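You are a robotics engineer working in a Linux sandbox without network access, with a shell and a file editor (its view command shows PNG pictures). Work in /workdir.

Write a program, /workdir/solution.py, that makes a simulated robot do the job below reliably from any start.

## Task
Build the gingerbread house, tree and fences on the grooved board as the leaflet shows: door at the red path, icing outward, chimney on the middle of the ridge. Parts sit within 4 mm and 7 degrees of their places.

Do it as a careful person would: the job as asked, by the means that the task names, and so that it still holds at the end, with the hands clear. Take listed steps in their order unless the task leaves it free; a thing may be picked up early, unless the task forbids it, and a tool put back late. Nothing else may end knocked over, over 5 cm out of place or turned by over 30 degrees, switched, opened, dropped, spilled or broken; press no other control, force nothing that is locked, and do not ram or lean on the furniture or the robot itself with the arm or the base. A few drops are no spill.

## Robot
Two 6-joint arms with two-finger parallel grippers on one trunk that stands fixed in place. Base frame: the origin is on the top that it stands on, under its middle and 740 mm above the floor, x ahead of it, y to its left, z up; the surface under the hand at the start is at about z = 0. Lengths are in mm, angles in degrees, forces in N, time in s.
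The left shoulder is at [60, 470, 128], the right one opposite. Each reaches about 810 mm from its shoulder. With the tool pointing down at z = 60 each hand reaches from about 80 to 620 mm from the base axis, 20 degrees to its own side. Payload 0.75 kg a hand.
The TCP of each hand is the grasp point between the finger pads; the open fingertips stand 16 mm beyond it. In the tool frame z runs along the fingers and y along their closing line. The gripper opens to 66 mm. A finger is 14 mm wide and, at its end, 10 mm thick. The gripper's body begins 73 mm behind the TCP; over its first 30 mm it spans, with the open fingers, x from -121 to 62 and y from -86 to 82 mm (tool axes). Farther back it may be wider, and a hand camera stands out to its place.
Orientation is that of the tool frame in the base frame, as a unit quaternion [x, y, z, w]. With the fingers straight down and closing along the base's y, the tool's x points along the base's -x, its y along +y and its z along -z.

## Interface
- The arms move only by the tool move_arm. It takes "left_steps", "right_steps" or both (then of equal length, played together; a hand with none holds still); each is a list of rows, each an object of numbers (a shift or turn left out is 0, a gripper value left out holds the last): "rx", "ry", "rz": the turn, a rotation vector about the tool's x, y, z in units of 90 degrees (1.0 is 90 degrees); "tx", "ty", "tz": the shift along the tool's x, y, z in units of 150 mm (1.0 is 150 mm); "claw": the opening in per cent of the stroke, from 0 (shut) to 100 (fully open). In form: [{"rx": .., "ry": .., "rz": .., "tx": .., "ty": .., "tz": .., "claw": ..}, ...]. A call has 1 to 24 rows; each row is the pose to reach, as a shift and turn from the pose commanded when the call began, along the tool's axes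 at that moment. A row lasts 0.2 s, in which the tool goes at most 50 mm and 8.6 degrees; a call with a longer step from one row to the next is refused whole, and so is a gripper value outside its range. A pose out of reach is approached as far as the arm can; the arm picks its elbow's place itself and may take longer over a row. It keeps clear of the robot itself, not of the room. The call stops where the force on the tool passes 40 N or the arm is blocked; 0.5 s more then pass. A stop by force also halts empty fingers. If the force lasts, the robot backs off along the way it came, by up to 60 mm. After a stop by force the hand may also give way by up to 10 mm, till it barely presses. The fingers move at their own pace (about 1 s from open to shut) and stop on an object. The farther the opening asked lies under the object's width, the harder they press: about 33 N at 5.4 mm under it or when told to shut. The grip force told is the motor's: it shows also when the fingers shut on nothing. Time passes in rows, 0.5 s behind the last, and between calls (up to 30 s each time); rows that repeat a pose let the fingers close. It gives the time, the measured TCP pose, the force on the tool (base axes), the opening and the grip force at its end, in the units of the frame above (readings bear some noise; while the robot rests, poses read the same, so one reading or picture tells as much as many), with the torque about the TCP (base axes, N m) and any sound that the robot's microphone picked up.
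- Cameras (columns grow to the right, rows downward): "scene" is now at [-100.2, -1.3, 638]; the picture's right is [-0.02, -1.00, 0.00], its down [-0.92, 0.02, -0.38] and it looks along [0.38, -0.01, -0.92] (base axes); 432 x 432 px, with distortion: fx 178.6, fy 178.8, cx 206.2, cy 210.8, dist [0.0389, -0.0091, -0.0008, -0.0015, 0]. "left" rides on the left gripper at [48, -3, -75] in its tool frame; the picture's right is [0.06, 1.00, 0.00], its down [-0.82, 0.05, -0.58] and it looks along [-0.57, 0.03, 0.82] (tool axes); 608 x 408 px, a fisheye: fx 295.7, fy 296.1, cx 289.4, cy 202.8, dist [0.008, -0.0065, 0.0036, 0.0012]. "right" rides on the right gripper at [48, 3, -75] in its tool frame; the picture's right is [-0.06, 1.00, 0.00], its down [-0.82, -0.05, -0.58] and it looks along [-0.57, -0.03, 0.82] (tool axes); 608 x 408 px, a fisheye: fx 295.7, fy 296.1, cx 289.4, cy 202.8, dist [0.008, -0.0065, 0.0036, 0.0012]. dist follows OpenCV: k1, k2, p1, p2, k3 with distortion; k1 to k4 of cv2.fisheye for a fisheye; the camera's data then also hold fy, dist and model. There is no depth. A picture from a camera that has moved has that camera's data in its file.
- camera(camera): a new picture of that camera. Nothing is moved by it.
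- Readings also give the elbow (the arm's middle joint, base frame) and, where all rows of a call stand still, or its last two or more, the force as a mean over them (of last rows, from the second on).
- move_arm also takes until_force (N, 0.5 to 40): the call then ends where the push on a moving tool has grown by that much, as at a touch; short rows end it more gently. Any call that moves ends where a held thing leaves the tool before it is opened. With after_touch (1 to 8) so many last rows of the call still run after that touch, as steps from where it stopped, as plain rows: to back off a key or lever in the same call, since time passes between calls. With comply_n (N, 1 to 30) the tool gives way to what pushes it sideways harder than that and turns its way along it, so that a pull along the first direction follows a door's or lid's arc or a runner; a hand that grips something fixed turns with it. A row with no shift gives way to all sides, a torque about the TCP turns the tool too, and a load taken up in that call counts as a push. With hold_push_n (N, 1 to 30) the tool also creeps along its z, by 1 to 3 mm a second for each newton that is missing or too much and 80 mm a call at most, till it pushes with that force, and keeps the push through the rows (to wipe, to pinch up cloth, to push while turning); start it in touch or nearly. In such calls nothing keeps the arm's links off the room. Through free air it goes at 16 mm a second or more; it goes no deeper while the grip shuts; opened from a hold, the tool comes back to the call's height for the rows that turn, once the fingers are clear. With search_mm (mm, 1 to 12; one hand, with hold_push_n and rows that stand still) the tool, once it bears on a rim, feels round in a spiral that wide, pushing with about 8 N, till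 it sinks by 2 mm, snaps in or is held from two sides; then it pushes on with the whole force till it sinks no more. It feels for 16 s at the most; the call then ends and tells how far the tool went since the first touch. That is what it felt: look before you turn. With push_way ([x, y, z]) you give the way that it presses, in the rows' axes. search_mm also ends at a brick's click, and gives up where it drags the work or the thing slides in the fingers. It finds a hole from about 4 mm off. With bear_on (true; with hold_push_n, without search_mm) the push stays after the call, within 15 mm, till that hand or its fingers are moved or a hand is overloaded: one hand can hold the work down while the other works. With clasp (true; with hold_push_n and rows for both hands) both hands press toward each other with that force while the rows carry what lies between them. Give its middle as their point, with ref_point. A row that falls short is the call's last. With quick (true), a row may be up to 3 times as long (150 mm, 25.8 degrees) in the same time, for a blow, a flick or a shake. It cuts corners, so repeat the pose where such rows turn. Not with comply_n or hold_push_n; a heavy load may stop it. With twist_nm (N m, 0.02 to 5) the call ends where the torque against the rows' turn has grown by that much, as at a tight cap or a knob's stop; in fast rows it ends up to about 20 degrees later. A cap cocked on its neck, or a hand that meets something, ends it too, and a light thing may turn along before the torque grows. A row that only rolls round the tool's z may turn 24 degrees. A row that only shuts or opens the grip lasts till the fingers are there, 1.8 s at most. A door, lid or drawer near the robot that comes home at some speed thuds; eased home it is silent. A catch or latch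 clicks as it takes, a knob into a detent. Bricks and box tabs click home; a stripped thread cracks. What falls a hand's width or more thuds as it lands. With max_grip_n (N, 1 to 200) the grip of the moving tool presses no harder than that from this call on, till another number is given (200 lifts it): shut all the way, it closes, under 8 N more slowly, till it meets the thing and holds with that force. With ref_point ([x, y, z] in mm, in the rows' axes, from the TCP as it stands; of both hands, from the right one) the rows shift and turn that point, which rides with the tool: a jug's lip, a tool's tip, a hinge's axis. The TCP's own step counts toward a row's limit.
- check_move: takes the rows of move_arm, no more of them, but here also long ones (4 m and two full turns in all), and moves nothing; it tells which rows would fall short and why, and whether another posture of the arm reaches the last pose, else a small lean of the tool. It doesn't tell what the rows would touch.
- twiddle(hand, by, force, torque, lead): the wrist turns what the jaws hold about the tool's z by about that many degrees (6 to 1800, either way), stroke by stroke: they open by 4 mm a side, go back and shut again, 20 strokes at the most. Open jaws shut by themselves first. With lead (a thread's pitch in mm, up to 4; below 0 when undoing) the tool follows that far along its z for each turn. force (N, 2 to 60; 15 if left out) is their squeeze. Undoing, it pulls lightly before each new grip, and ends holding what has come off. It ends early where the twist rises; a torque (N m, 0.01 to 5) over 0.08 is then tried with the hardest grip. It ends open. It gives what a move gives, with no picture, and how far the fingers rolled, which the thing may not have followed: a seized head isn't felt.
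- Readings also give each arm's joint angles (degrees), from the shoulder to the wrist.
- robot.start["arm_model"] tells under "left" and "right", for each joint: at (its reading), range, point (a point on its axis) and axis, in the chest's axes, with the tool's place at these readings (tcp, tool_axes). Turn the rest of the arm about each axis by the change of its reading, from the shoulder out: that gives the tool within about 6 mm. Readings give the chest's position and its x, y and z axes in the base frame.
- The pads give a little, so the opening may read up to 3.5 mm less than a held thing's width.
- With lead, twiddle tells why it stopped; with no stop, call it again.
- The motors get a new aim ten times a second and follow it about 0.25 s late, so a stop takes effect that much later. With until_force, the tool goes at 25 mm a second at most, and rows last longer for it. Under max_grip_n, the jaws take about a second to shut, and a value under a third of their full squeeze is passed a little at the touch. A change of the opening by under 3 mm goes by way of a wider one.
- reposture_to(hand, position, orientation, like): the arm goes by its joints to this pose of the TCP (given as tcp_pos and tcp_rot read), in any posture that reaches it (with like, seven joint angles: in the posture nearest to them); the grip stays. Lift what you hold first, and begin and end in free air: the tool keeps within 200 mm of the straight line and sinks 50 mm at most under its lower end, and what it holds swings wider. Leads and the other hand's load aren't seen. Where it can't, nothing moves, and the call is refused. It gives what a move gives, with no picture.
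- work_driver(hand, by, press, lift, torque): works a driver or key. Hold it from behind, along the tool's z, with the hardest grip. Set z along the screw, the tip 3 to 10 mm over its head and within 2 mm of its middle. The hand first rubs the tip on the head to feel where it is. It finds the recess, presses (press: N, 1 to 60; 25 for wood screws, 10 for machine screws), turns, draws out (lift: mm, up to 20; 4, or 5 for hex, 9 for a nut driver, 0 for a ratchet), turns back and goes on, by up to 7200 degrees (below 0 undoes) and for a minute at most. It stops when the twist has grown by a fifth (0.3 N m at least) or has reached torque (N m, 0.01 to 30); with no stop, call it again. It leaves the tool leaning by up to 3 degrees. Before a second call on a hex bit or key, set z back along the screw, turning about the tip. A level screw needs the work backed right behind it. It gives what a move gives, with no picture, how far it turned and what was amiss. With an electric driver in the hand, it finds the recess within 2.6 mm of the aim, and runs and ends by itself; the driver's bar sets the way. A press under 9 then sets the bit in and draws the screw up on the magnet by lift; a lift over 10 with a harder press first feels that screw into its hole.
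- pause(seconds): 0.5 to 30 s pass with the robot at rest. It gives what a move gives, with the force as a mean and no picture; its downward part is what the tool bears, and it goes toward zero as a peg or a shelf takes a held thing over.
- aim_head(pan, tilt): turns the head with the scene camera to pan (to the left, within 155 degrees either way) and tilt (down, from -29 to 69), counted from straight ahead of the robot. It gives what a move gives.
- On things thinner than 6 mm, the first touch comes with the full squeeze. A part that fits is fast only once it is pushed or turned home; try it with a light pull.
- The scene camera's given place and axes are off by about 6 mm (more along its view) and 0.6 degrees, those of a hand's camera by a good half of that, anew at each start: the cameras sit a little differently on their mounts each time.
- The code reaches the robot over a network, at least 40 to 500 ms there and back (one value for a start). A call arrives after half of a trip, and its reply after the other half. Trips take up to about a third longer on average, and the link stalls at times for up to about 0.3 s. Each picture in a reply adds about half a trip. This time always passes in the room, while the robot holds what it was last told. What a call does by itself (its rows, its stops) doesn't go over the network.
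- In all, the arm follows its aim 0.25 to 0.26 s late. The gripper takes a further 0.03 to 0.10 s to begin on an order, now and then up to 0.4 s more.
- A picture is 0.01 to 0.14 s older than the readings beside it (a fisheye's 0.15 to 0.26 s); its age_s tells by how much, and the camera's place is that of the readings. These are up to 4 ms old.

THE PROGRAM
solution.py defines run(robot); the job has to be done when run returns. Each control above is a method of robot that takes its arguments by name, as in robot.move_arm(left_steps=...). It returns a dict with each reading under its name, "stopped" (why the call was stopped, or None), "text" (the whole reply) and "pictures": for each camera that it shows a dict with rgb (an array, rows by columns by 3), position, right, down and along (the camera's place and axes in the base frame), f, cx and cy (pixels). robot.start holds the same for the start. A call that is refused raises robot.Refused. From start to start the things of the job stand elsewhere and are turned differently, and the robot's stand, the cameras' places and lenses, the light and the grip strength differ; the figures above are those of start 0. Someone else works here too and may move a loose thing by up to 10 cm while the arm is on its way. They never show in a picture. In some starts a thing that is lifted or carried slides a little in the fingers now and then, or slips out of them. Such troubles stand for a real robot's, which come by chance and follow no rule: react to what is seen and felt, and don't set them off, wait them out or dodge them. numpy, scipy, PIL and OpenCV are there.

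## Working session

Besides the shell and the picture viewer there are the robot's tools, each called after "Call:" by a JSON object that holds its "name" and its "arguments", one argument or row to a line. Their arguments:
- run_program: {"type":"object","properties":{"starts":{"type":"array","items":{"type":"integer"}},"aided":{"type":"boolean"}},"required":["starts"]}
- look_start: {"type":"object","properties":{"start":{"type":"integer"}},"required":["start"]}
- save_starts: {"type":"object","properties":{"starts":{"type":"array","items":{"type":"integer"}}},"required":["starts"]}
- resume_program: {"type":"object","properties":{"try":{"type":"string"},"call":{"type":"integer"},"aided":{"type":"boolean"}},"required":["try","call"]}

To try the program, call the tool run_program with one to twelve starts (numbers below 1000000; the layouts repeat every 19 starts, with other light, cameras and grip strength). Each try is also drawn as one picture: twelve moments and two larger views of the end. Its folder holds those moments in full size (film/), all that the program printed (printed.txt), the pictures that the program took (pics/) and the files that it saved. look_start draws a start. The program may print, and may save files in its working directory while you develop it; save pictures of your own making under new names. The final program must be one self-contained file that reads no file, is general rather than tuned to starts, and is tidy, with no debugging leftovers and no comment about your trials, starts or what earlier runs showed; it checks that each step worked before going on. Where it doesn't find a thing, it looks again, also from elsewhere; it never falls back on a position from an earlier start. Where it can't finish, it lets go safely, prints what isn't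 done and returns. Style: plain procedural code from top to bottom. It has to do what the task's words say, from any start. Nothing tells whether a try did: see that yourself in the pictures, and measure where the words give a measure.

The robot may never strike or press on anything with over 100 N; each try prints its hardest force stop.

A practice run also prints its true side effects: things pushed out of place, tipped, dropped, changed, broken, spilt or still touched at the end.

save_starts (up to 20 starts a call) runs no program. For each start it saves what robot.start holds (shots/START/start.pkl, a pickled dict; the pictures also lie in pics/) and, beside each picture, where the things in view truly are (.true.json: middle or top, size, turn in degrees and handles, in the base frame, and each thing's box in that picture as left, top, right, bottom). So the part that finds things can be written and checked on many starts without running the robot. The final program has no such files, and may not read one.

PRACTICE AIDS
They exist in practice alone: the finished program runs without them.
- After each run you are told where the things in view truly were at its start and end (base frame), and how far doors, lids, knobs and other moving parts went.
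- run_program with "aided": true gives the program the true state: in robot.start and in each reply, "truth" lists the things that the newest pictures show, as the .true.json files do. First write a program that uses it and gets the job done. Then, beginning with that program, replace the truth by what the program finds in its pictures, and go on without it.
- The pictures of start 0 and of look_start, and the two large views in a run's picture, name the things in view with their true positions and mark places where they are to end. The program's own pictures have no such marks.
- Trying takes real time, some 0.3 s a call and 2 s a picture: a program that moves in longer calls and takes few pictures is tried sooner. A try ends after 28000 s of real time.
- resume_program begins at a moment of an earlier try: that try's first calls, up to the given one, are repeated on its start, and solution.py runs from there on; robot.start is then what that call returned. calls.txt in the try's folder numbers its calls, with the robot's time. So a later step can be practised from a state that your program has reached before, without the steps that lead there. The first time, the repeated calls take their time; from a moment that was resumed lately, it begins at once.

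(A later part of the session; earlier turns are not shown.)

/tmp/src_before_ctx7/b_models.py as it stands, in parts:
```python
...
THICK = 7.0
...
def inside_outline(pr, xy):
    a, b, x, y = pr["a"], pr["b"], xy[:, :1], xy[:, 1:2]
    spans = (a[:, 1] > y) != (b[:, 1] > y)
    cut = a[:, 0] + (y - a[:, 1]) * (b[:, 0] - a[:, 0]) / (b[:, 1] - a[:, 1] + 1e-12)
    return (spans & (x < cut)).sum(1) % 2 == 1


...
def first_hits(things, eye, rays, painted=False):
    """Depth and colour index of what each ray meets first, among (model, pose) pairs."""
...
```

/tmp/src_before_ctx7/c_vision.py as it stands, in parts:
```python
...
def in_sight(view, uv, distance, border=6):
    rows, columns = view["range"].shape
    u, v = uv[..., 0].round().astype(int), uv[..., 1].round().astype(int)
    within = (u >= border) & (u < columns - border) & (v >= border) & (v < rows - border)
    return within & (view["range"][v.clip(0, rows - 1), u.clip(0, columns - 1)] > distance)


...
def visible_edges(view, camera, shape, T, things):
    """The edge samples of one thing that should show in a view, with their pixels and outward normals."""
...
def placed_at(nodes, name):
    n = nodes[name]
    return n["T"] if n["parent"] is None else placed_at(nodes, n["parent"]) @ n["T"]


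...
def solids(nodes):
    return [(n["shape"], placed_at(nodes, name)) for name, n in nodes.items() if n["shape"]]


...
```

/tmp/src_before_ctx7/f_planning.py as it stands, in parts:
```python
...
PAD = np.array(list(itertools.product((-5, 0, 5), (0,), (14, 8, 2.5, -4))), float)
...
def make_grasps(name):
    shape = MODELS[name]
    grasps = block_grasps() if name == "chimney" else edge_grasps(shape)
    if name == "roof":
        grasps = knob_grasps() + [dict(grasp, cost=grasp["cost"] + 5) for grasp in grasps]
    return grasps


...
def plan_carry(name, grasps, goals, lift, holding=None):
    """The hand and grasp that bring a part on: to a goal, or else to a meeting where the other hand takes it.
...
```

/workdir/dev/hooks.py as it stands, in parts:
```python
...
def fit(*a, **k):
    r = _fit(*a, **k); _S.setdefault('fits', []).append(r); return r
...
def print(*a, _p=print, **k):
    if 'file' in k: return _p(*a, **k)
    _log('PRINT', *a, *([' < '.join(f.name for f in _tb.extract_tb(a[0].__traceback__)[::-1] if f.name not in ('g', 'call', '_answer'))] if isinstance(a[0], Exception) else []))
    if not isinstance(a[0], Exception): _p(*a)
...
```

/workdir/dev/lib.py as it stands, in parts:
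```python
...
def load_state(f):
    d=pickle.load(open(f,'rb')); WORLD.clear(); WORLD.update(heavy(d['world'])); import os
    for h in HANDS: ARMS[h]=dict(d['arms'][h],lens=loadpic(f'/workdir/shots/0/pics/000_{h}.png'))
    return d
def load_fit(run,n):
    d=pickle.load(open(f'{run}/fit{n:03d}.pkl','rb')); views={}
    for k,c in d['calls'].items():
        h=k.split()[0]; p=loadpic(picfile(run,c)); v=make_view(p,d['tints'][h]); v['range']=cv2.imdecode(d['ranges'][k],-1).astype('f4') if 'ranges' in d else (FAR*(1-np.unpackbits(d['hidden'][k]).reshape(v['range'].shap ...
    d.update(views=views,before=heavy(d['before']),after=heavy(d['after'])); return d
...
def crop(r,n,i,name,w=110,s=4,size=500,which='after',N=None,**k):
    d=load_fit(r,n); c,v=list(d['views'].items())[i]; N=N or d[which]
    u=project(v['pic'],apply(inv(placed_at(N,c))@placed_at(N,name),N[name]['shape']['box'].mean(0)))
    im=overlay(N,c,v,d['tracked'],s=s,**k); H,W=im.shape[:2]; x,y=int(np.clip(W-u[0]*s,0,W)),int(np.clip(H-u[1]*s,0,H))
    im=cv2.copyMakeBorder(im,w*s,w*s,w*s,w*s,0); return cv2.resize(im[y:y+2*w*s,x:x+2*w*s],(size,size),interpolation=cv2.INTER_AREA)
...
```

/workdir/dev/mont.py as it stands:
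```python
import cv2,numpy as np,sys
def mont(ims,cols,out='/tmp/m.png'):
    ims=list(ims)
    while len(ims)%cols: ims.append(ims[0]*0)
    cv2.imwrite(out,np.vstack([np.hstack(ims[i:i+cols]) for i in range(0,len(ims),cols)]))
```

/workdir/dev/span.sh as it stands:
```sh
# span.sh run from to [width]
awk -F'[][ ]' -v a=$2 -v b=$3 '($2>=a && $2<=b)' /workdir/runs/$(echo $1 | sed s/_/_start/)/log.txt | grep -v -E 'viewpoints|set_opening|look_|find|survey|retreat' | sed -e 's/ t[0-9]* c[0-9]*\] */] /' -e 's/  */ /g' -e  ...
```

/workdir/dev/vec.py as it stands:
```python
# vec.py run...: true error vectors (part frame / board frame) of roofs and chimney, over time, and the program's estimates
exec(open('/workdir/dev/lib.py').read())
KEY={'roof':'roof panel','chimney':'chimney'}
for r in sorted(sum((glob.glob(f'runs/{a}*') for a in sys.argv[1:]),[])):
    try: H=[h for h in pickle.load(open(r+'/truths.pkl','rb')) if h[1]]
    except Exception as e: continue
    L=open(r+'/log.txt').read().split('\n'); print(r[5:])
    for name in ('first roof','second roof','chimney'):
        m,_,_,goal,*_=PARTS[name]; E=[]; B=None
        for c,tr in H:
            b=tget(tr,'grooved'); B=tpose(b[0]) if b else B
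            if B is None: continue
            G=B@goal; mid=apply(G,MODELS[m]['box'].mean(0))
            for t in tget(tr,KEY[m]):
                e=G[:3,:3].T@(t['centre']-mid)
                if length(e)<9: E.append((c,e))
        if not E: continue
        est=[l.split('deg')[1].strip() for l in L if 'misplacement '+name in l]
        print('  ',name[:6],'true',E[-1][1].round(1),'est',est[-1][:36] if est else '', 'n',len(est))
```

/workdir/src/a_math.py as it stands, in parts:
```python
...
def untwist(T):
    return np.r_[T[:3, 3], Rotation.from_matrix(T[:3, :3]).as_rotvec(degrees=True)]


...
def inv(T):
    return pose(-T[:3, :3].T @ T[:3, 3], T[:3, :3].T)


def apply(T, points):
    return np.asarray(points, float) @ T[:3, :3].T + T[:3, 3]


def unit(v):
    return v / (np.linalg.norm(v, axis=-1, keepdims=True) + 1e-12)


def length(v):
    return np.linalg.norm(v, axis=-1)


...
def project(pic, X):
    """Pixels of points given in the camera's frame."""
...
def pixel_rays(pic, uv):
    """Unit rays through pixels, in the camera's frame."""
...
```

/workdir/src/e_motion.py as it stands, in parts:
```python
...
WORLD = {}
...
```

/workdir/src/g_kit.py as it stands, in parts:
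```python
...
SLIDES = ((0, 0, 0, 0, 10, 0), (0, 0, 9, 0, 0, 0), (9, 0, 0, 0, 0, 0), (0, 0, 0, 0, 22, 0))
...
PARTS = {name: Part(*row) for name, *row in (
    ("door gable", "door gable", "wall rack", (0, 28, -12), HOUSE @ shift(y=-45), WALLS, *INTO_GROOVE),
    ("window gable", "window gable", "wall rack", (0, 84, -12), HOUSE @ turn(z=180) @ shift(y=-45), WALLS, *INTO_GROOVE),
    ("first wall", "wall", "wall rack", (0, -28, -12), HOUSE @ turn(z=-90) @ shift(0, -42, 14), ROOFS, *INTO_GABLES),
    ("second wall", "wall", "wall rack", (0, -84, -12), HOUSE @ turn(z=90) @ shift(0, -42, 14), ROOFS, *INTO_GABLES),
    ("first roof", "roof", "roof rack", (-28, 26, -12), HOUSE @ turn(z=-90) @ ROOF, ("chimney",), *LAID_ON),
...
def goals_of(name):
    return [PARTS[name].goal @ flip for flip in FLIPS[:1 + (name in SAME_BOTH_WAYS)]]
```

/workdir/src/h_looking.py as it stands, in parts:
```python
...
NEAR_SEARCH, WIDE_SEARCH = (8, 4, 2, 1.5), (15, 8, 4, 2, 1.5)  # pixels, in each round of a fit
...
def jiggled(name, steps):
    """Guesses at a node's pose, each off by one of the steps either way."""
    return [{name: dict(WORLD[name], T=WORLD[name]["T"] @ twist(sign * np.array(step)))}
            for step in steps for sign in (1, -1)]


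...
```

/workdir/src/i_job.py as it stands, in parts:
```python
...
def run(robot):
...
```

```bash
cd /workdir; sh dev/span.sh 024_111 245 345 170 | grep -v "settle\|fit#" | head -60; python3 dev/vec.py 024 2>&1 | cut -c1-250 | head -30
```

```text
[254] sink right second wall -> True [-1.6 -1. -7.7 -0.6 1.3 0. ] rocks 0
[257] sink right second wall -> True [ 2.1 -0.9 -5.2 -0.3 0.2 -0.1] rocks 0
[263] sink right second wall -> False [ 2.8 0.5 28.7 0.5 -0.7 -0. ] rocks 2
[265] misplacement second wall 28.0 mm 0.8 deg [ 2.7 -0.5 27.9 0.7 -0.4 0. ] drift [-0.3 -0.3 -0.9]
[265] let_go right second wall
[270] misplacement second wall 27.5 mm 0.5 deg [ 3.1 -0.3 27.3 0.4 0. -0.2] drift [-0.4 -0.3 -0.8]
[270] press_home second wall
[278] watch_place right second wall -> 2
[286] sink right second wall -> False [ 3.6 -0.1 27.2 0.4 -0.9 -0. ] rocks 2
[288] let_go right second wall
[293] misplacement second wall 27.3 mm 0.3 deg [ 3. -0.1 27.1 0.3 -0.1 -0.1] drift [-0.3 -0.4 -0.9]
[293] press_home second wall
[301] watch_place right second wall -> 2
[309] sink right second wall -> False [ 3.8 -0.1 27.3 0.5 -0.9 0.1] rocks 2
[311] let_go right second wall
[316] misplacement second wall 27.8 mm 0.2 deg [ 3.5 -0.2 27.6 0.1 -0.2 -0.1] drift [-0.2 -0.5 -1.1]
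[316] press_home second wall
[325] watch_place right second wall -> 2
[338] sink right second wall -> False [ 1.2 0.5 2. 0.1 -0.4 0.2] rocks 2
[340] let_go right second wall
[345] misplacement second wall 0.4 mm 0.3 deg [-0.4 -0. -0. 0.1 -0. -0.3] drift [ 0.8 -0.5 -1.2]
[345] plan_carry first roof -> right cost 2.8 goal tcp [ -0. -18.7 54. ] z [ 0. 0.3 -0.9]
[345] pick right first roof
024_start102
   first  true [2.6 0.1 0.7] est [ 0.9  1.1  2.4  0.2  0.2 -0. ] drif n 2
   second true [-2.  -0.5  0.2] est [-1.1  0.8  0.4  0.2  0.2  0.4] drif n 2
   chimne true [ 0.4 -2.3  0.3] est [-0.1  0.1  2.5 -0.3 -0.3  0.2] drif n 5
024_start104
   first  true [-2.7  0.3  0.9] est [-1.4  0.8  1.2  0.4  0.2  0.4] drif n 2
   second true [ 0.9 -0.6  0.1] est [-0.3  0.1  0.6  0.2 -0.3  0.1] drif n 2
   chimne true [0.4 1.3 0.3] est [-0.6 -0.1  1.1 -0.3 -0.2 -0.4] drif n 3
024_start105
   first  true [1.4 0.1 0.7] est [-0.1  1.   0.9  0.3  0.2 -0.4] drif n 2
   second true [-0.3 -0.4  0.3] est [0.7 0.9 0.3 0.3 0.1 0. ] drift [-2. n 2
   chimne true [ 0.2 -1.3  0.3] est [-0.3  0.7  0.7  0.3  0.3 -0.1] drif n 2
024_start107
   first  true [-0.8 -0.2  0.4] est [-1.3 -0.2 -0.9  0.   0.2 -0.2] drif n 2
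   second true [0.3 0.4 0.9] est [ 0.   0.9  0.5  0.4  0.1 -0.3] drif n 3
   chimne true [0.1 0.4 0.3] est [-1.1 -0.1  0.6 -0.8  0.1 -0.2] drif n 2
024_start109
   first  true [1.  0.1 0.7] est [ 0.2  0.8  0.6  0.4  0.1 -0.1] drif n 2
   second true [-1.9 -0.   0.6] est [-1.5  0.7 -0.  -0.2  0.3  0.1] drif n 2
   chimne true [-0.4 -0.9  0.3] est [ 0.4 -0.3  0.5  0.   0.2 -0.1] drif n 2
024_start110
   first  true [-0.7 -0.8 -0. ] est [-0.6  0.4  1.3  0.2  0.3  0.8] drif n 2
   second true [1.1 0.  0.6] est [ 1.3 -0.2  0.6  0.5 -0.2 -0.2] drif n 2
   chimne true [-0.4  2.4  0.3] est [-0.3 -0.4  0.9 -0.   0.2  0.1] drif n 2
024_start111
   first  true [ 0.8 -0.7  0.1] est [0.4 0.2 0.5 0.6 0.3 0.5] drift [-1. n 3
   second true [0.5 0.4 1. ] est [0.4 0.5 1.5 0.9 0.1 0.1] drift [ 0. n 2
   chimne true [-0.5  1.4  0.3] est [ 0.3 -0.3  0.8  0.9  0.3  0. ] drif n 2
024_start113
```

```bash
cd /workdir; sh dev/span.sh 024_107 555 590 260 | grep "fit#" | cut -c1-220; sh dev/span.sh 024_109 515 545 260 | grep "fit#" | cut -c1-220; sh dev/span.sh 024_109 170 215 230 | grep -v settle
```

```text
[557] fit#103 OK x1 r sefe 42/44 bo 44/45 ch 0/0 doga 20/20 wiga 19/19 fiwa 0/0 sewa 0/0 firo 0/0 sero 0/0 lotr 21/30 uptr 13/15 fife 44/48 |  second fence[ 0.8 -0. -0.8 -0.3 0.3 -0.2]
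[561] fit#104 OK x2 l bo 164/174 ch 53/54 doga 39/71 wiga 9/20 fiwa 6/12 sewa 6/11 firo 0/0 sero 1/1 lotr 23/34 uptr 14/17 fife 13/24 sefe 34/48 | 
[565] fit#105 OK x2 r bo 148/160 ch 0/1 doga 39/76 wiga 2/16 fiwa 4/10 sewa 4/9 firo 0/0 sero 0/0 lotr 30/51 uptr 38/44 fife 20/27 sefe 37/48 | board[ 0. 0. 0. 0. 0. -0.1] 
[567] fit#106 OK x1 r doga 62/78 bo 106/109 ch 72/77 wiga 12/15 fiwa 4/4 sewa 6/10 firo 0/0 sero 13/14 lotr 15/26 uptr 20/35 fife 0/0 sefe 30/41 |  door gable[-0.3 1. -0.7 0.2 -0.4 0.8]
[570] fit#107 OK x1 r wiga 36/37 bo 134/136 ch 0/0 doga 9/11 fiwa 14/20 sewa 12/18 firo 1/5 sero 0/0 lotr 21/35 uptr 36/55 fife 4/10 sefe 14/25 |  window gable[ 0.4 1. -2.2 0.5 0.2 -0.1]
[573] fit#108 OK x1 l bo 146/154 ch 54/58 doga 27/51 wiga 1/1 fiwa 6/11 sewa 6/13 firo 3/4 sero 4/8 lotr 23/31 uptr 49/60 fife 37/51 sefe 31/44 | 
[576] fit#109 OK x2 r bo 149/159 ch 80/86 doga 21/52 wiga 2/2 fiwa 6/10 sewa 6/11 firo 3/7 sero 2/2 lotr 32/57 uptr 14/17 fife 30/37 sefe 40/58 | 
[578] fit#110 OK x1 r doga 60/79 bo 129/136 ch 57/60 wiga 0/0 fiwa 7/11 sewa 5/7 firo 0/0 sero 0/0 lotr 27/49 uptr 11/14 fife 39/54 sefe 48/56 |  door gable[-1.3 0.6 -0.3 0.6 -0. -1.4]
[582] fit#111 OK x1 l bo 170/181 ch 55/59 doga 22/51 wiga 3/3 fiwa 8/12 sewa 8/12 firo 3/4 sero 5/9 lotr 23/31 uptr 54/61 fife 37/48 sefe 32/45 | 
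[585] fit#112 OK x2 r bo 148/158 ch 79/86 doga 29/54 wiga 2/2 fiwa 8/11 sewa 4/11 firo 6/8 sero 2/2 lotr 29/60 uptr 15/18 fife 25/33 sefe 40/58 | 
[517] fit#104 OK x1 l+r sefe 82/87 bo 78/79 ch 0/0 doga 41/42 wiga 13/13 fiwa 2/6 sewa 41/41 firo 24/32 sero 18/22 lotr 0/0 uptr 19/20 fife 0/0 |  second fence[-0.3 -0. -0.6 -0.4 0.2 -0.3] 
[521] fit#105 OK x1 l bo 128/139 ch 83/86 doga 16/17 wiga 22/23 fiwa 42/42 sewa 0/0 firo 70/73 sero 40/40 lotr 0/0 uptr 9/13 fife 6/17 sefe 25/27 | 
[525] fit#106 OK x1 r bo 209/212 ch 36/37 doga 46/79 wiga 20/29 fiwa 1/10 sewa 9/11 firo 0/0 sero 2/2 lotr 26/53 uptr 35/44 fife 44/61 sefe 37/52 | 
[528] fit#107 OK x1 l lotr 55/60 bo 80/81 ch 0/2 doga 13/14 wiga 2/2 fiwa 0/0 sewa 10/11 firo 5/5 sero 9/9 uptr 43/46 fife 0/0 sefe 20/24 |  lower tree[ 0.3 -1.8 -1.4 -0.3 0.6 -0.2]
[530] fit#108 OK x1 l bo 164/164 ch 42/42 doga 1/1 wiga 53/60 fiwa 7/13 sewa 10/10 firo 0/0 sero 0/0 lotr 43/54 uptr 46/49 fife 15/18 sefe 11/19 | 
[533] fit#109 OK x1 r bo 205/210 ch 39/39 doga 53/68 wiga 4/17 fiwa 5/12 sewa 6/9 firo 0/0 sero 0/0 lotr 25/59 uptr 36/43 fife 30/48 sefe 33/48 | 
[536] fit#110 OK x1 l bo 116/123 ch 60/63 doga 23/23 wiga 18/18 fiwa 34/34 sewa 3/3 firo 17/17 sero 28/28 lotr 0/0 uptr 8/18 fife 40/43 sefe 0/0 | 
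[540] fit#111 OK x3 r bo 184/188 ch 0/0 doga 44/72 wiga 23/24 fiwa 6/12 sewa 10/11 firo 2/6 sero 4/7 lotr 31/61 uptr 16/22 fife 26/49 sefe 37/54 | 
[172] fit#35 OK x1 l fiwa 49/52 wara 81/82 sewa 43/48 | wall rack spot[ 0.6 -0.4 -1.6 -0.1 0.1 -0.1] first wall[ 0.1 -0. 0. 0.2 0. 0. ]
[174] fit#36 OK x1 l fiwa 47/50 wara 43/43 sewa 31/34 | wall rack spot[-0.1 -0.2 -1.1 -0.1 0.1 0.1] first wall[-0.1 -0. -0. 0. -0. 0.1]
[177] plan_carry first wall -> left cost 1.3 goal tcp [ 1. 0. 44.2] z [-0. 0. -1.]
[177] place left first wall
[181] watch_place left first wall -> 2
[183] fit#37 FAIL x14 l+r fiwa 33/101 bo 149/152 doga 98/131 wiga 142/156 |   grip[-1. -0.4 0.6 0.1 0.9 -0.1]
[183] TROUBLE in place left first wall : the pictures don't show the first wall where it should be
[183] PRINT the pictures don't show the first wall where it should be best_fit < best_fit < observe < place < carry_on < carry_on < build_in < persist
[183] recover first wall
[190] check_grip left first wall
[193] fit#38 OK x1 r+l fiwa 144/151 |  grip[ 1.3 0.2 4. -1. -0.3 0.1]
[195] fit#39 OK x1 r bo 190/192 doga 143/146 wiga 30/35 | 
[195] plan_carry first wall -> left cost 1.5 goal tcp [ 2.4 -0.1 48.2] z [-0. -0. -1.]
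[195] place left first wall
[199] watch_place left first wall -> 2
[201] fit#40 OK x1 l+r fiwa 53/54 bo 135/147 doga 112/149 wiga 197/205 |   grip[-1.2 -0. 7.7 0.5 -0.4 0. ]
[204] fit#41 OK x1 l+r fiwa 73/75 bo 178/185 doga 108/151 wiga 113/117 |   grip[ 0.7 -0.1 1.1 0.1 0.1 0.3]
[207] fit#42 OK x1 l+r fiwa 71/72 bo 160/164 doga 91/125 wiga 131/137 |   grip[ 0. 0.1 0.3 -0.1 -0.2 -0. ]
[210] sink left first wall -> True [-0.9 -0.3 -6.9 -0.2 0.5 0.1] rocks 0
[213] sink left first wall -> True [-1. -0.3 -6.8 -0.2 0.6 -0.1] rocks 0
```

```bash
cd /workdir; rm -f /tmp/m.png; cat dev/see.py; python3 dev/see.py 2 1.1 024_109:37:0 024_109:37:1 024_109:40:0 024_109:40:1
```

```text
# see.py cols scale run:fit[:index[:before]] ...
exec(open('/workdir/dev/lib.py').read())
ims=[]
for a in sys.argv[3:]:
    a=a.split(':'); r=glob.glob('/workdir/runs/'+a[0].replace('_','_start'))[0]
    l=show_fit(r,int(a[1]),s=float(sys.argv[2]),allpts=True,which='before' if len(a)>3 else 'after')
    l=[l[int(a[2])]] if len(a)>2 and a[2] else l
    for i in l: cv2.putText(i,':'.join(a),(5,20),0,.6,(0,255,255),2)
    ims+=l
mont(ims,int(sys.argv[1]))
```

View /tmp/m.png

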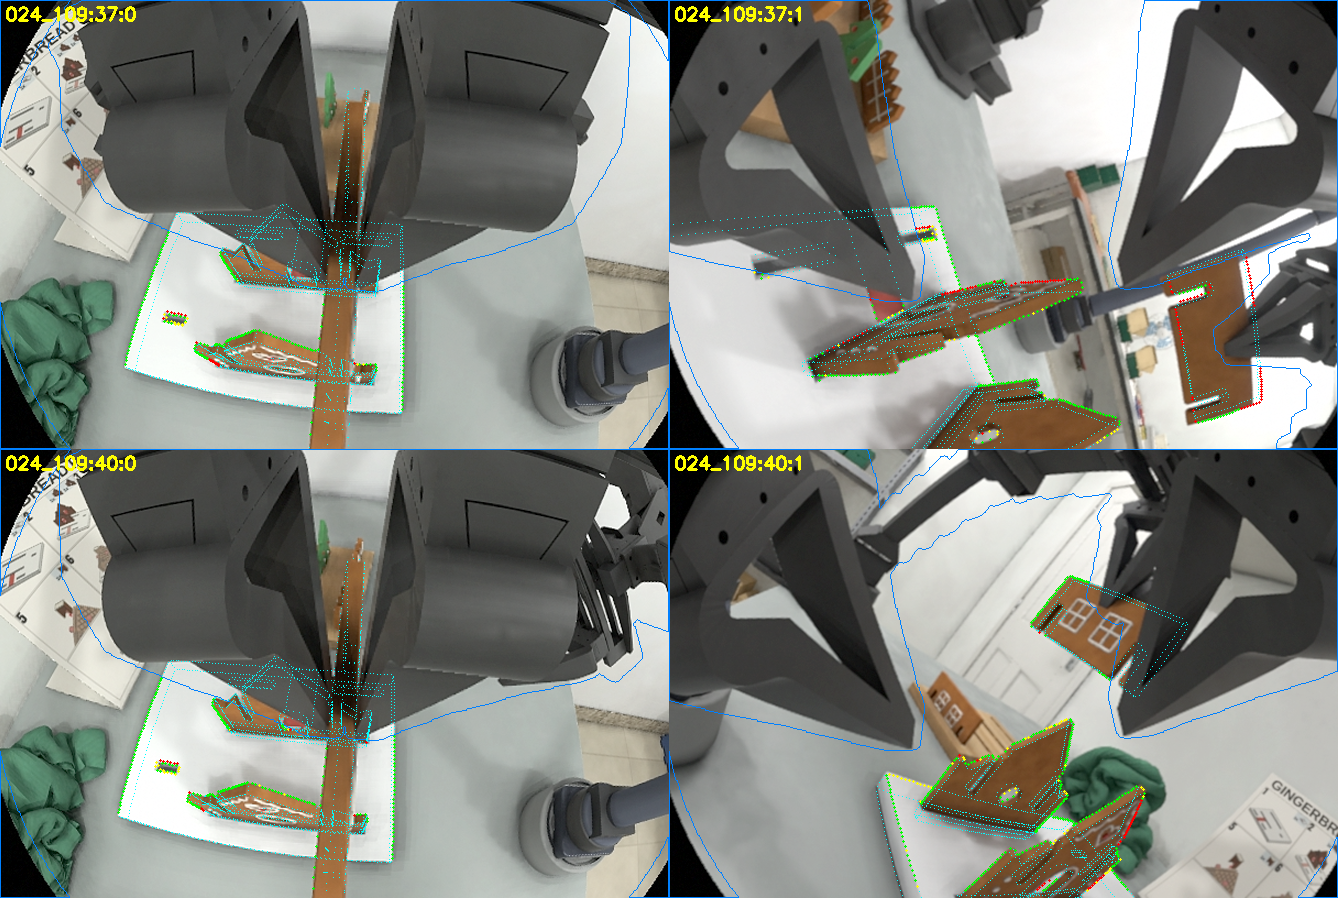

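```bash
cd /workdir; cat dev/lib.py | head -120
```

```text
import glob,pickle,json,sys,time
for _f in sorted(glob.glob('/workdir/src/*.py')): exec(compile(open(_f).read(),_f,'exec'))
sys.path.insert(0,'/workdir/dev')
from mont import mont
np.set_printoptions(suppress=True,linewidth=220,precision=2)
def loadpic(f):
    p=json.load(open(f.replace('.png','.json'))); p['rgb']=cv2.imread(f)[:,:,::-1].copy(); return p
def overlay(nodes,cam,view,tracked,s=2,reach=1.5,allpts=False):
    im=cv2.resize(np.ascontiguousarray(view['pic']['rgb'][:,:,::-1]),None,fx=s,fy=s,interpolation=cv2.INTER_CUBIC)
    im=(255*(im/255.)**.75).astype('u1')
    cs,_=cv2.findContours(cv2.resize((view['range']<FAR).astype('u1'),None,fx=s,fy=s,interpolation=0),cv2.RETR_LIST,cv2.CHAIN_APPROX_NONE); cv2.drawContours(im,cs,-1,(255,128,0),1)
    things=[(n['shape'],placed_at(nodes,k)) for k,n in nodes.items() if n['shape']]
    for k in tracked:
        if allpts:
            for u in project(view['pic'],apply(inv(placed_at(nodes,cam))@placed_at(nodes,k),nodes[k]['shape']['edges'][:,:3])):
                cv2.circle(im,tuple(((u+.5)*s-.5).round().astype(int)),0,(255,255,0),-1)
        se=visible_edges(view,placed_at(nodes,cam),nodes[k]['shape'],placed_at(nodes,k),things)
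        if not len(se['P']): continue
        o=find_edges(view,se,reach)
        for u,oo in zip(se['uv'],o):
            cv2.circle(im,tuple(((u+.5)*s-.5).round().astype(int)),1,(0,0,255) if np.isnan(oo) else (0,255,0) if abs(oo)<.5 else (0,255,255),-1)
    return np.ascontiguousarray(im[::-1,::-1])
def tcp(r,h): return pose(r[h+'_tcp_pos'],Rotation.from_quat(r[h+'_tcp_rot']).as_matrix())
def truth(s):
    return json.load(open(f'/workdir/shots/{s%19}/pics/000_scene.true.json'))['things']
def tpose(t,z=None):
    return shift(t['centre'][0],t['centre'][1],t['foot_top_z'][1] if z is None else z)@turn(z=t['yaw'])
def tget(tr,n): return [t for t in tr if n in t['name']]
def heavy(nodes): return {k:{**n,'shape':MODELS.get(n['shape'])} for k,n in nodes.items()}
def load_state(f):
    d=pickle.load(open(f,'rb')); WORLD.clear(); WORLD.update(heavy(d['world'])); import os
    for h in HANDS: ARMS[h]=dict(d['arms'][h],lens=loadpic(f'/workdir/shots/0/pics/000_{h}.png'))
    return d
def load_fit(run,n):
    d=pickle.load(open(f'{run}/fit{n:03d}.pkl','rb')); views={}
    for k,c in d['calls'].items():
        h=k.split()[0]; p=loadpic(picfile(run,c)); v=make_view(p,d['tints'][h]); v['range']=cv2.imdecode(d['ranges'][k],-1).astype('f4') if 'ranges' in d else (FAR*(1-np.unpackbits(d['hidden'][k]).reshape(v['range'].shape))).astype('f4'); views[k]=v
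    d.update(views=views,before=heavy(d['before']),after=heavy(d['after'])); return d
def show_fit(run,n,s=1.5,which='after',**k):
    d=load_fit(run,n); return [overlay(d[which],c,v,d['tracked'],s=s,**k) for c,v in d['views'].items()]
def picfile(run,c):
    cams=[int(l.split()[0]) for l in open(run+'/calls.txt') if l.split()[-1]=='camera' and l[0].isdigit()]
    fs=sorted((f for f in glob.glob(run+'/pics/*.png') if not f.split('/')[-1].startswith('000')),key=lambda f:int(f.split('/')[-1].split('_')[0]))
    return fs[cams[-len(fs):].index(c)]
def crop(r,n,i,name,w=110,s=4,size=500,which='after',N=None,**k):
    d=load_fit(r,n); c,v=list(d['views'].items())[i]; N=N or d[which]
    u=project(v['pic'],apply(inv(placed_at(N,c))@placed_at(N,name),N[name]['shape']['box'].mean(0)))
    im=overlay(N,c,v,d['tracked'],s=s,**k); H,W=im.shape[:2]; x,y=int(np.clip(W-u[0]*s,0,W)),int(np.clip(H-u[1]*s,0,H))
    im=cv2.copyMakeBorder(im,w*s,w*s,w*s,w*s,0); return cv2.resize(im[y:y+2*w*s,x:x+2*w*s],(size,size),interpolation=cv2.INTER_AREA)
def load_view(f):
    d=pickle.load(open(f,'rb')); p=dict(d['pic'],rgb=cv2.imdecode(d['png'],-1)); v=make_view(p,d['tint']); v['range']=cv2.imdecode(d['rng'],-1).astype('f4')
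    WORLD.clear(); WORLD.update(heavy(d['world'])); return {d['eye']:v},d
```

```bash
cd /workdir; cat > /tmp/t.py <<'E'
exec(open('/workdir/dev/lib.py').read())
d=load_fit('runs/024_start109',37); WORLD.update(d['before']); tr=d['tracked']
for g in [{}]+jiggled('grip',SLIDES):
  for R in (WIDE_SEARCH,NEAR_SEARCH):
    n=fit({**WORLD,**g},d['views'],tr,R)
    print(untwist(inv(WORLD['grip']['T'])@g['grip']['T']) if g else '', [(n[k]['matched'].item(),n[k]['shown'].item()) for k in tr], untwist(inv(WORLD['grip']['T'])@n['grip']['T']), untwist(inv(WORLD['right']['T'])@n['right']['T']))
print(WORLD['grip']['sigma'])
E
python3 /tmp/t.py
```

```text
 [(41, 86), (149, 152), (98, 132), (142, 156)] [-1.44 -0.11  4.56  0.42  1.74 -0.07] [ 2.2  -0.56 -2.13  0.02 -0.05 -0.17]
 [(33, 101), (149, 152), (98, 131), (142, 156)] [-1.05 -0.39  0.6   0.09  0.89 -0.11] [ 2.14 -0.43 -1.91 -0.02 -0.04 -0.17]
[ 0.  0.  0.  0. 10.  0.] [(40, 84), (149, 152), (99, 132), (143, 156)] [-2.03 -0.18  3.18  0.27  3.55 -0.29] [ 2.17 -0.59 -1.83 -0.06 -0.06 -0.19]
[ 0.  0.  0.  0. 10.  0.] [(37, 84), (149, 152), (98, 132), (143, 156)] [-2.11 -0.25  3.01  0.18  3.82 -0.24] [ 2.17 -0.6  -1.79 -0.06 -0.06 -0.19]
[  0.   0.   0.   0. -10.   0.] [(42, 87), (148, 152), (98, 132), (142, 156)] [-0.78  0.13  5.73  0.32  0.02 -0.01] [ 2.18 -0.49 -2.48  0.11 -0.03 -0.15]
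[  0.   0.   0.   0. -10.   0.] [(41, 87), (148, 152), (98, 132), (142, 156)] [-0.82  0.13  5.81  0.31  0.09 -0.01] [ 2.18 -0.5  -2.48  0.11 -0.03 -0.15]
[0. 0. 9. 0. 0. 0.] [(41, 88), (148, 152), (96, 130), (143, 157)] [-0.88  0.23  6.58  0.46  0.16 -0.09] [ 2.12 -0.28 -2.08  0.04 -0.02 -0.16]
[0. 0. 9. 0. 0. 0.] [(41, 88), (148, 152), (97, 130), (143, 157)] [-0.87  0.22  6.57  0.46  0.16 -0.09] [ 2.12 -0.28 -2.08  0.04 -0.02 -0.16]
[ 0.  0. -9.  0.  0.  0.] [(26, 127), (149, 152), (98, 133), (143, 155)] [-0.54 -0.86 -8.21 -0.47 -0.03 -0.42] [ 2.12 -0.48 -1.61 -0.1  -0.06 -0.2 ]
[ 0.  0. -9.  0.  0.  0.] [(22, 127), (149, 152), (99, 133), (143, 155)] [-0.24 -0.66 -7.35 -0.42 -0.72 -0.47] [ 2.13 -0.47 -1.73 -0.07 -0.06 -0.2 ]
[9. 0. 0. 0. 0. 0.] [(43, 88), (148, 152), (99, 132), (142, 155)] [-0.26  0.07  5.77  0.54 -0.01  0.01] [ 2.31 -0.7  -2.33  0.06 -0.04 -0.07]
[9. 0. 0. 0. 0. 0.] [(10, 131), (149, 152), (99, 133), (143, 157)] [ 9.   -0.28  0.75 -0.16  0.02  0.  ] [ 2.13 -0.48 -1.7  -0.07 -0.06 -0.21]
[-9.  0.  0.  0.  0.  0.] [(38, 84), (149, 152), (98, 132), (143, 157)] [-2.39  0.01  4.18  0.19  2.55 -0.23] [ 2.05 -0.39 -2.01  0.01 -0.05 -0.28]
[-9.  0.  0.  0.  0.  0.] [(38, 86), (149, 152), (98, 132), (142, 158)] [-2.51 -0.06  3.97  0.12  2.77 -0.22] [ 2.05 -0.39 -2.01  0.01 -0.05 -0.28]
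[ 0.  0.  0.  0. 22.  0.] [(2, 132), (149, 152), (98, 133), (139, 153)] [ 0.15  0.    0.4  -0.   22.24 -0.  ] [ 2.13 -0.49 -1.72 -0.07 -0.07 -0.21]
[ 0.  0.  0.  0. 22.  0.] [(4, 133), (149, 152), (99, 133), (139, 153)] [-1.25 -0.02  0.7   0.05 21.74  0.01] [ 2.16 -0.54 -1.72 -0.07 -0.07 -0.19]
[  0.   0.   0.   0. -22.   0.] [(18, 129), (149, 152), (98, 133), (143, 158)] [  1.96   0.28   1.94  -0.04 -16.08   0.8 ] [ 2.13 -0.54 -1.76 -0.06 -0.07 -0.23]
[  0.   0.   0.   0. -22.   0.] [(16, 138), (149, 152), (99, 133), (144, 158)] [  0.98   0.2    0.19   0.08 -17.98   0.25] [ 2.13 -0.52 -1.66 -0.08 -0.07 -0.22]
[3.  0.6 3.  1.  4.  0.7]
```

```bash
cd /workdir; rm -f /tmp/m.png; cat > /tmp/t.py <<'E'
exec(open('/workdir/dev/lib.py').read())
r='runs/024_start109'
d=load_fit(r,37); WORLD.update(d['before']); tr=d['tracked']
n=fit({**WORLD,**jiggled('grip',SLIDES)[2]},d['views'],tr,NEAR_SEARCH)
a=crop(r,37,1,'first wall',w=85,s=5,size=700,N=n)
v=d['views']['right eye']; u=project(v['pic'],apply(inv(placed_at(n,'right eye'))@placed_at(n,'first wall'),(0,0,28))).astype(int)
g=cv2.copyMakeBorder((v['maps']['ginger']*255).astype('u1'),85,85,85,85,0)[u[1]:u[1]+170,u[0]:u[0]+170][::-1,::-1]
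mont([a,cv2.cvtColor(cv2.resize(g,(700,700),interpolation=0),8)],2)
print(v['rgb'][u[1],u[0]-40:u[0]+45:3].astype(int).tolist())
E
python3 /tmp/t.py
```

```text
[[40, 40, 40], [40, 41, 40], [40, 40, 39], [38, 38, 37], [40, 39, 37], [41, 41, 39], [41, 41, 39], [43, 42, 41], [43, 41, 39], [40, 39, 38], [42, 36, 31], [80, 48, 26], [90, 52, 27], [91, 53, 26], [94, 56, 27], [94, 56, 27], [92, 54, 26], [93, 54, 26], [91, 54, 25], [95, 56, 26], [91, 53, 24], [90, 53, 25], [88, 50, 23], [87, 49, 21], [92, 54, 27], [133, 113, 99], [252, 252, 244], [229, 227, 222], [216, 217, 212]]
```

View /tmp/m.png

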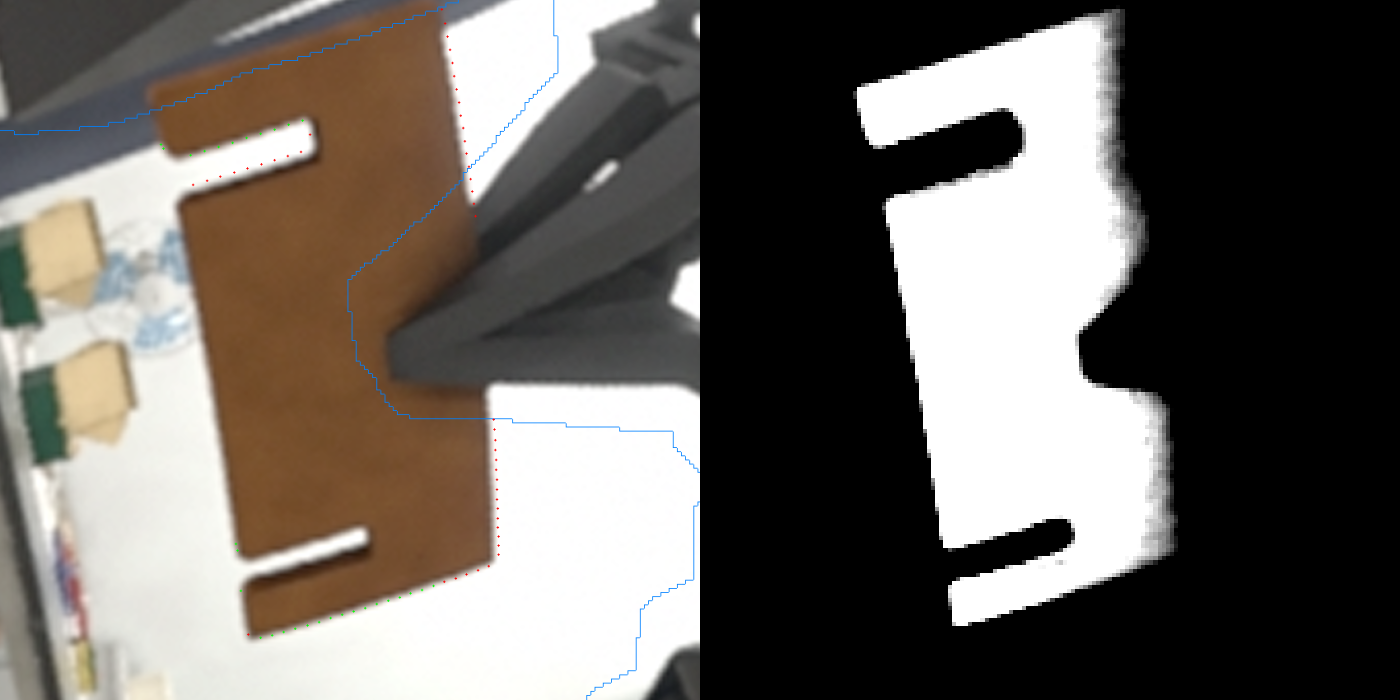

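```bash
cd /workdir; cat > /tmp/t.py <<'E'
exec(open('/workdir/dev/lib.py').read())
r='runs/024_start109'
d=load_fit(r,37); WORLD.update(d['before']); tr=d['tracked']
n=fit({**WORLD,**jiggled('grip',SLIDES)[2]},d['views'],tr,NEAR_SEARCH)
v=d['views']['right eye']; C=placed_at(n,'right eye'); T=placed_at(n,'first wall')
print('eye in wall',(inv(T)@C)[:3,3])
s=visible_edges(v,C,n['first wall']['shape'],T,solids(n))
print(s['P'][s['P'][:,2]<1])
e=n['first wall']['shape']['edges']; e=e[(e[:,2]<0.1)&(abs(e[:,0])<5)]; print(e)
X=apply(inv(C)@T,e[:,:3]); uv=project(v['pic'],X); print(uv,in_sight(v,uv,length(X)))
way=project(v['pic'],apply(inv(C)@T,e[:,:3]+e[:,3:6]))-uv; normal=unit(way[:,::-1]*(1,-1))
for k in n:
  if n[k]['shape']:
    probes=np.vstack([pixel_rays(v['pic'],uv[:1]+normal[:1]*s) for s in (-3.5,-1,1,3.5)])@C[:3,:3].T
    dd,cc=first_hits([(n[k]['shape'],placed_at(n,k))],C[:3,3],probes)
    if (cc>=0).any(): print(k,dd,cc)
E
python3 /tmp/t.py
```

```text
eye in wall [122.85 212.63 -16.56]
[[ 51.1    1.25  -0.  ]
 [ 51.1   -1.25   0.  ]
 [-53.67  -3.5    0.  ]
 [-62.5    1.25  -0.  ]
 [-38.9    1.25  -0.  ]
 [-38.9   -1.25   0.  ]]
[[-3.79 -3.5   0.    1.    0.    0.    0.   -1.    0.    0.   -0.   -1.    0.  ]
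 [-1.26 -3.5   0.    1.    0.    0.    0.   -1.    0.    0.   -0.   -1.    0.  ]
 [ 1.26 -3.5   0.    1.    0.    0.    0.   -1.    0.    0.   -0.   -1.    0.  ]
 [ 3.79 -3.5   0.    1.    0.    0.    0.   -1.    0.    0.   -0.   -1.    0.  ]
 [-3.79  3.5  -0.    1.    0.    0.    0.    1.   -0.    0.   -0.   -1.    0.  ]
 [-1.26  3.5  -0.    1.    0.    0.    0.    1.   -0.    0.   -0.   -1.    0.  ]
 [ 1.26  3.5  -0.    1.    0.    0.    0.    1.   -0.    0.   -0.   -1.    0.  ]
 [ 3.79  3.5  -0.    1.    0.    0.    0.    1.   -0.    0.   -0.   -1.    0.  ]]
[[145.5   79.65]
 [145.96  82.27]
 [146.43  84.93]
 [146.92  87.61]
 [144.09  75.47]
 [144.55  78.15]
 [145.02  80.85]
 [145.5   83.58]] [ True  True  True  True  True  True  True  True]
first wall [243.28 243.02    inf    inf] [ 0  0 -1 -1]
```

```bash
cd /workdir; cp -r src /tmp/src_before_ctx8; cat > dev/plans.py <<'E'
# plans.py run...: what the planner chooses at each pick of earlier runs, and how well the grasp holds after a slide
exec(open('/workdir/dev/lib.py').read())
def later(name,g,s):
    if g['width']!=THICK: return -1
    P=apply(g['T'],PAD); return inside_outline(WORLD[name]['shape']['prisms'][0],P[:,[0,2]]+(0,s)).mean()
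for r in sorted(sum((glob.glob(f'runs/{a}*') for a in sys.argv[1:]),[])):
    out=[]; seen=set(); t=time.time()
    for l in open(r+'/log.txt'):
        w=l.split()
        if len(w)>4 and w[3]=='pick':
            name=' '.join(w[5:])
            if name in seen or 'roof' in name or name=='chimney': continue
            seen.add(name)
            try: load_state(r+'/state%04d.pkl'%int(w[0][1:]))
            except FileNotFoundError: continue
            try:
                p=plan_carry(name,make_grasps(PARTS[name].model),[placed_at(WORLD,'board')@g for g in goals_of(name)],PARTS[name].clear)
                out.append('%s %s%.1f %.0f%s'%(''.join(x[:2] for x in name.split()),p['hand'][0],p['cost'],10*later(name,p['grasp'],13),'>%.0f'%(10*later(name,p['taken'],13)) if 'taken' in p else ''))
            except Trouble as e: out.append(name+' NONE')
    print(r[5:],' | '.join(out),'%.0fs'%(time.time()-t),flush=True)
E
(python3 dev/plans.py 024 > /tmp/p_old_a.txt &  python3 dev/plans.py 016 017 > /tmp/p_old_b.txt; wait); cat /tmp/p_old_?.txt
```

```text
024_start102 doga l1.8 9 | wiga l1.7 9 | fiwa l3.0 2>10 | sewa l2.2 8 | lotr r1.7 8 | uptr r2.3 2 | fife r1.9 5 | sefe r2.4 5 6s
024_start104 doga l1.4 8 | wiga l1.4 8 | fiwa l1.4 2 | sewa l1.6 2 | lotr r1.6 8 | uptr r1.8 2 | fife r1.8 5 | sefe r2.6 5 3s
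024_start105 doga l1.6 8 | wiga l1.4 8 | fiwa l1.5 8 | sewa l3.8 8 | lotr r2.1 8 | uptr r2.4 2 | fife r2.0 5 | sefe r2.7 5 3s
024_start107 doga l1.5 8 | wiga l1.5 8 | fiwa l1.4 8 | sewa l3.0 4>10 | lotr r1.6 8 | uptr r1.8 2 | fife r1.7 5 | sefe r2.2 5 6s
024_start109 doga l2.4 10 | wiga l1.4 8 | fiwa l1.6 8 | sewa l2.2 4 | lotr r2.5 3 | uptr r2.5 2 | fife r1.9 5 | sefe r2.0 5 4s
024_start110 doga l1.4 8 | wiga l1.5 8 | fiwa l1.4 2 | sewa l1.7 8 | lotr r1.6 8 | uptr r1.8 2 | fife r2.1 5 | sefe r3.0 2 3s
024_start111 doga l1.5 8 | wiga l1.5 8 | fiwa l1.5 2 | sewa l3.0 2>10 | lotr r1.6 8 | uptr r1.8 2 | fife r1.7 5 | sefe r2.3 5 6s
024_start113 doga l1.5 8 | wiga l3.1 10 | fiwa l2.6 1 2s
016_start38 doga l1.4 8 | wiga l1.5 8 | fiwa l1.4 2 | sewa l1.7 8 | lotr r1.6 8 | uptr r1.8 2 | fife r3.3 2 | sefe r2.3 5 4s
016_start43 doga l1.5 8 | wiga l1.7 9 | fiwa l1.5 8 | sewa l3.0 2>10 4s
016_start46 doga l1.4 8 | wiga l1.4 8 | fiwa l1.4 2 | sewa l1.5 2 | lotr r1.8 8 | uptr r2.3 2 | fife r1.7 5 | sefe r2.3 5 4s
016_start51 doga l1.5 8 | wiga l1.4 8 | fiwa l1.4 2 | sewa l1.5 8 | lotr r1.7 8 | uptr r2.2 2 | fife r1.7 5 | sefe r1.9 5 4s
017_start39 doga l1.7 9 | wiga l3.9 10>8 | fiwa l3.0 4>10 | sewa l3.5 1 7s
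017_start41 doga l1.6 8 | wiga l2.0 9 | fiwa l1.9 8 | sewa l3.0 2>10 | lotr r1.6 8 | uptr r1.8 2 | fife r1.8 5 | sefe r2.2 5 5s
017_start42 doga l1.4 8 | wiga l1.5 8 | fiwa l1.4 2 | sewa l1.6 2 2s
017_start44 doga l1.7 9 | wiga l3.9 10>8 | fiwa l3.0 2>10 | sewa l3.4 1 | lotr r1.6 8 | uptr r1.7 2 | fife r3.4 3>9 | sefe r2.1 5 10s
017_start45 doga l1.9 9 | wiga l1.7 9 | fiwa l3.0 2>10 | sewa l2.4 8 4s
017_start49 doga l1.5 8 | wiga l1.4 8 | fiwa l2.1 8 | sewa l1.5 2 | lotr r2.1 8 | uptr r5.3 8>2 | fife r1.7 5 | sefe r2.7 5 4s
017_start55 doga l1.4 8 | wiga l1.4 8 | fiwa l1.5 2 | sewa l1.8 2 | lotr r1.6 8 | uptr r2.0 2 | fife r1.9 5 | sefe r3.3 3>10 4s
017_start62 doga l1.5 8 | wiga l1.7 9 | fiwa l1.5 8 | sewa l3.0 2>10 | lotr r1.6 8 | uptr r1.8 2 | fife r2.0 5 | sefe r2.4 5 6s
```

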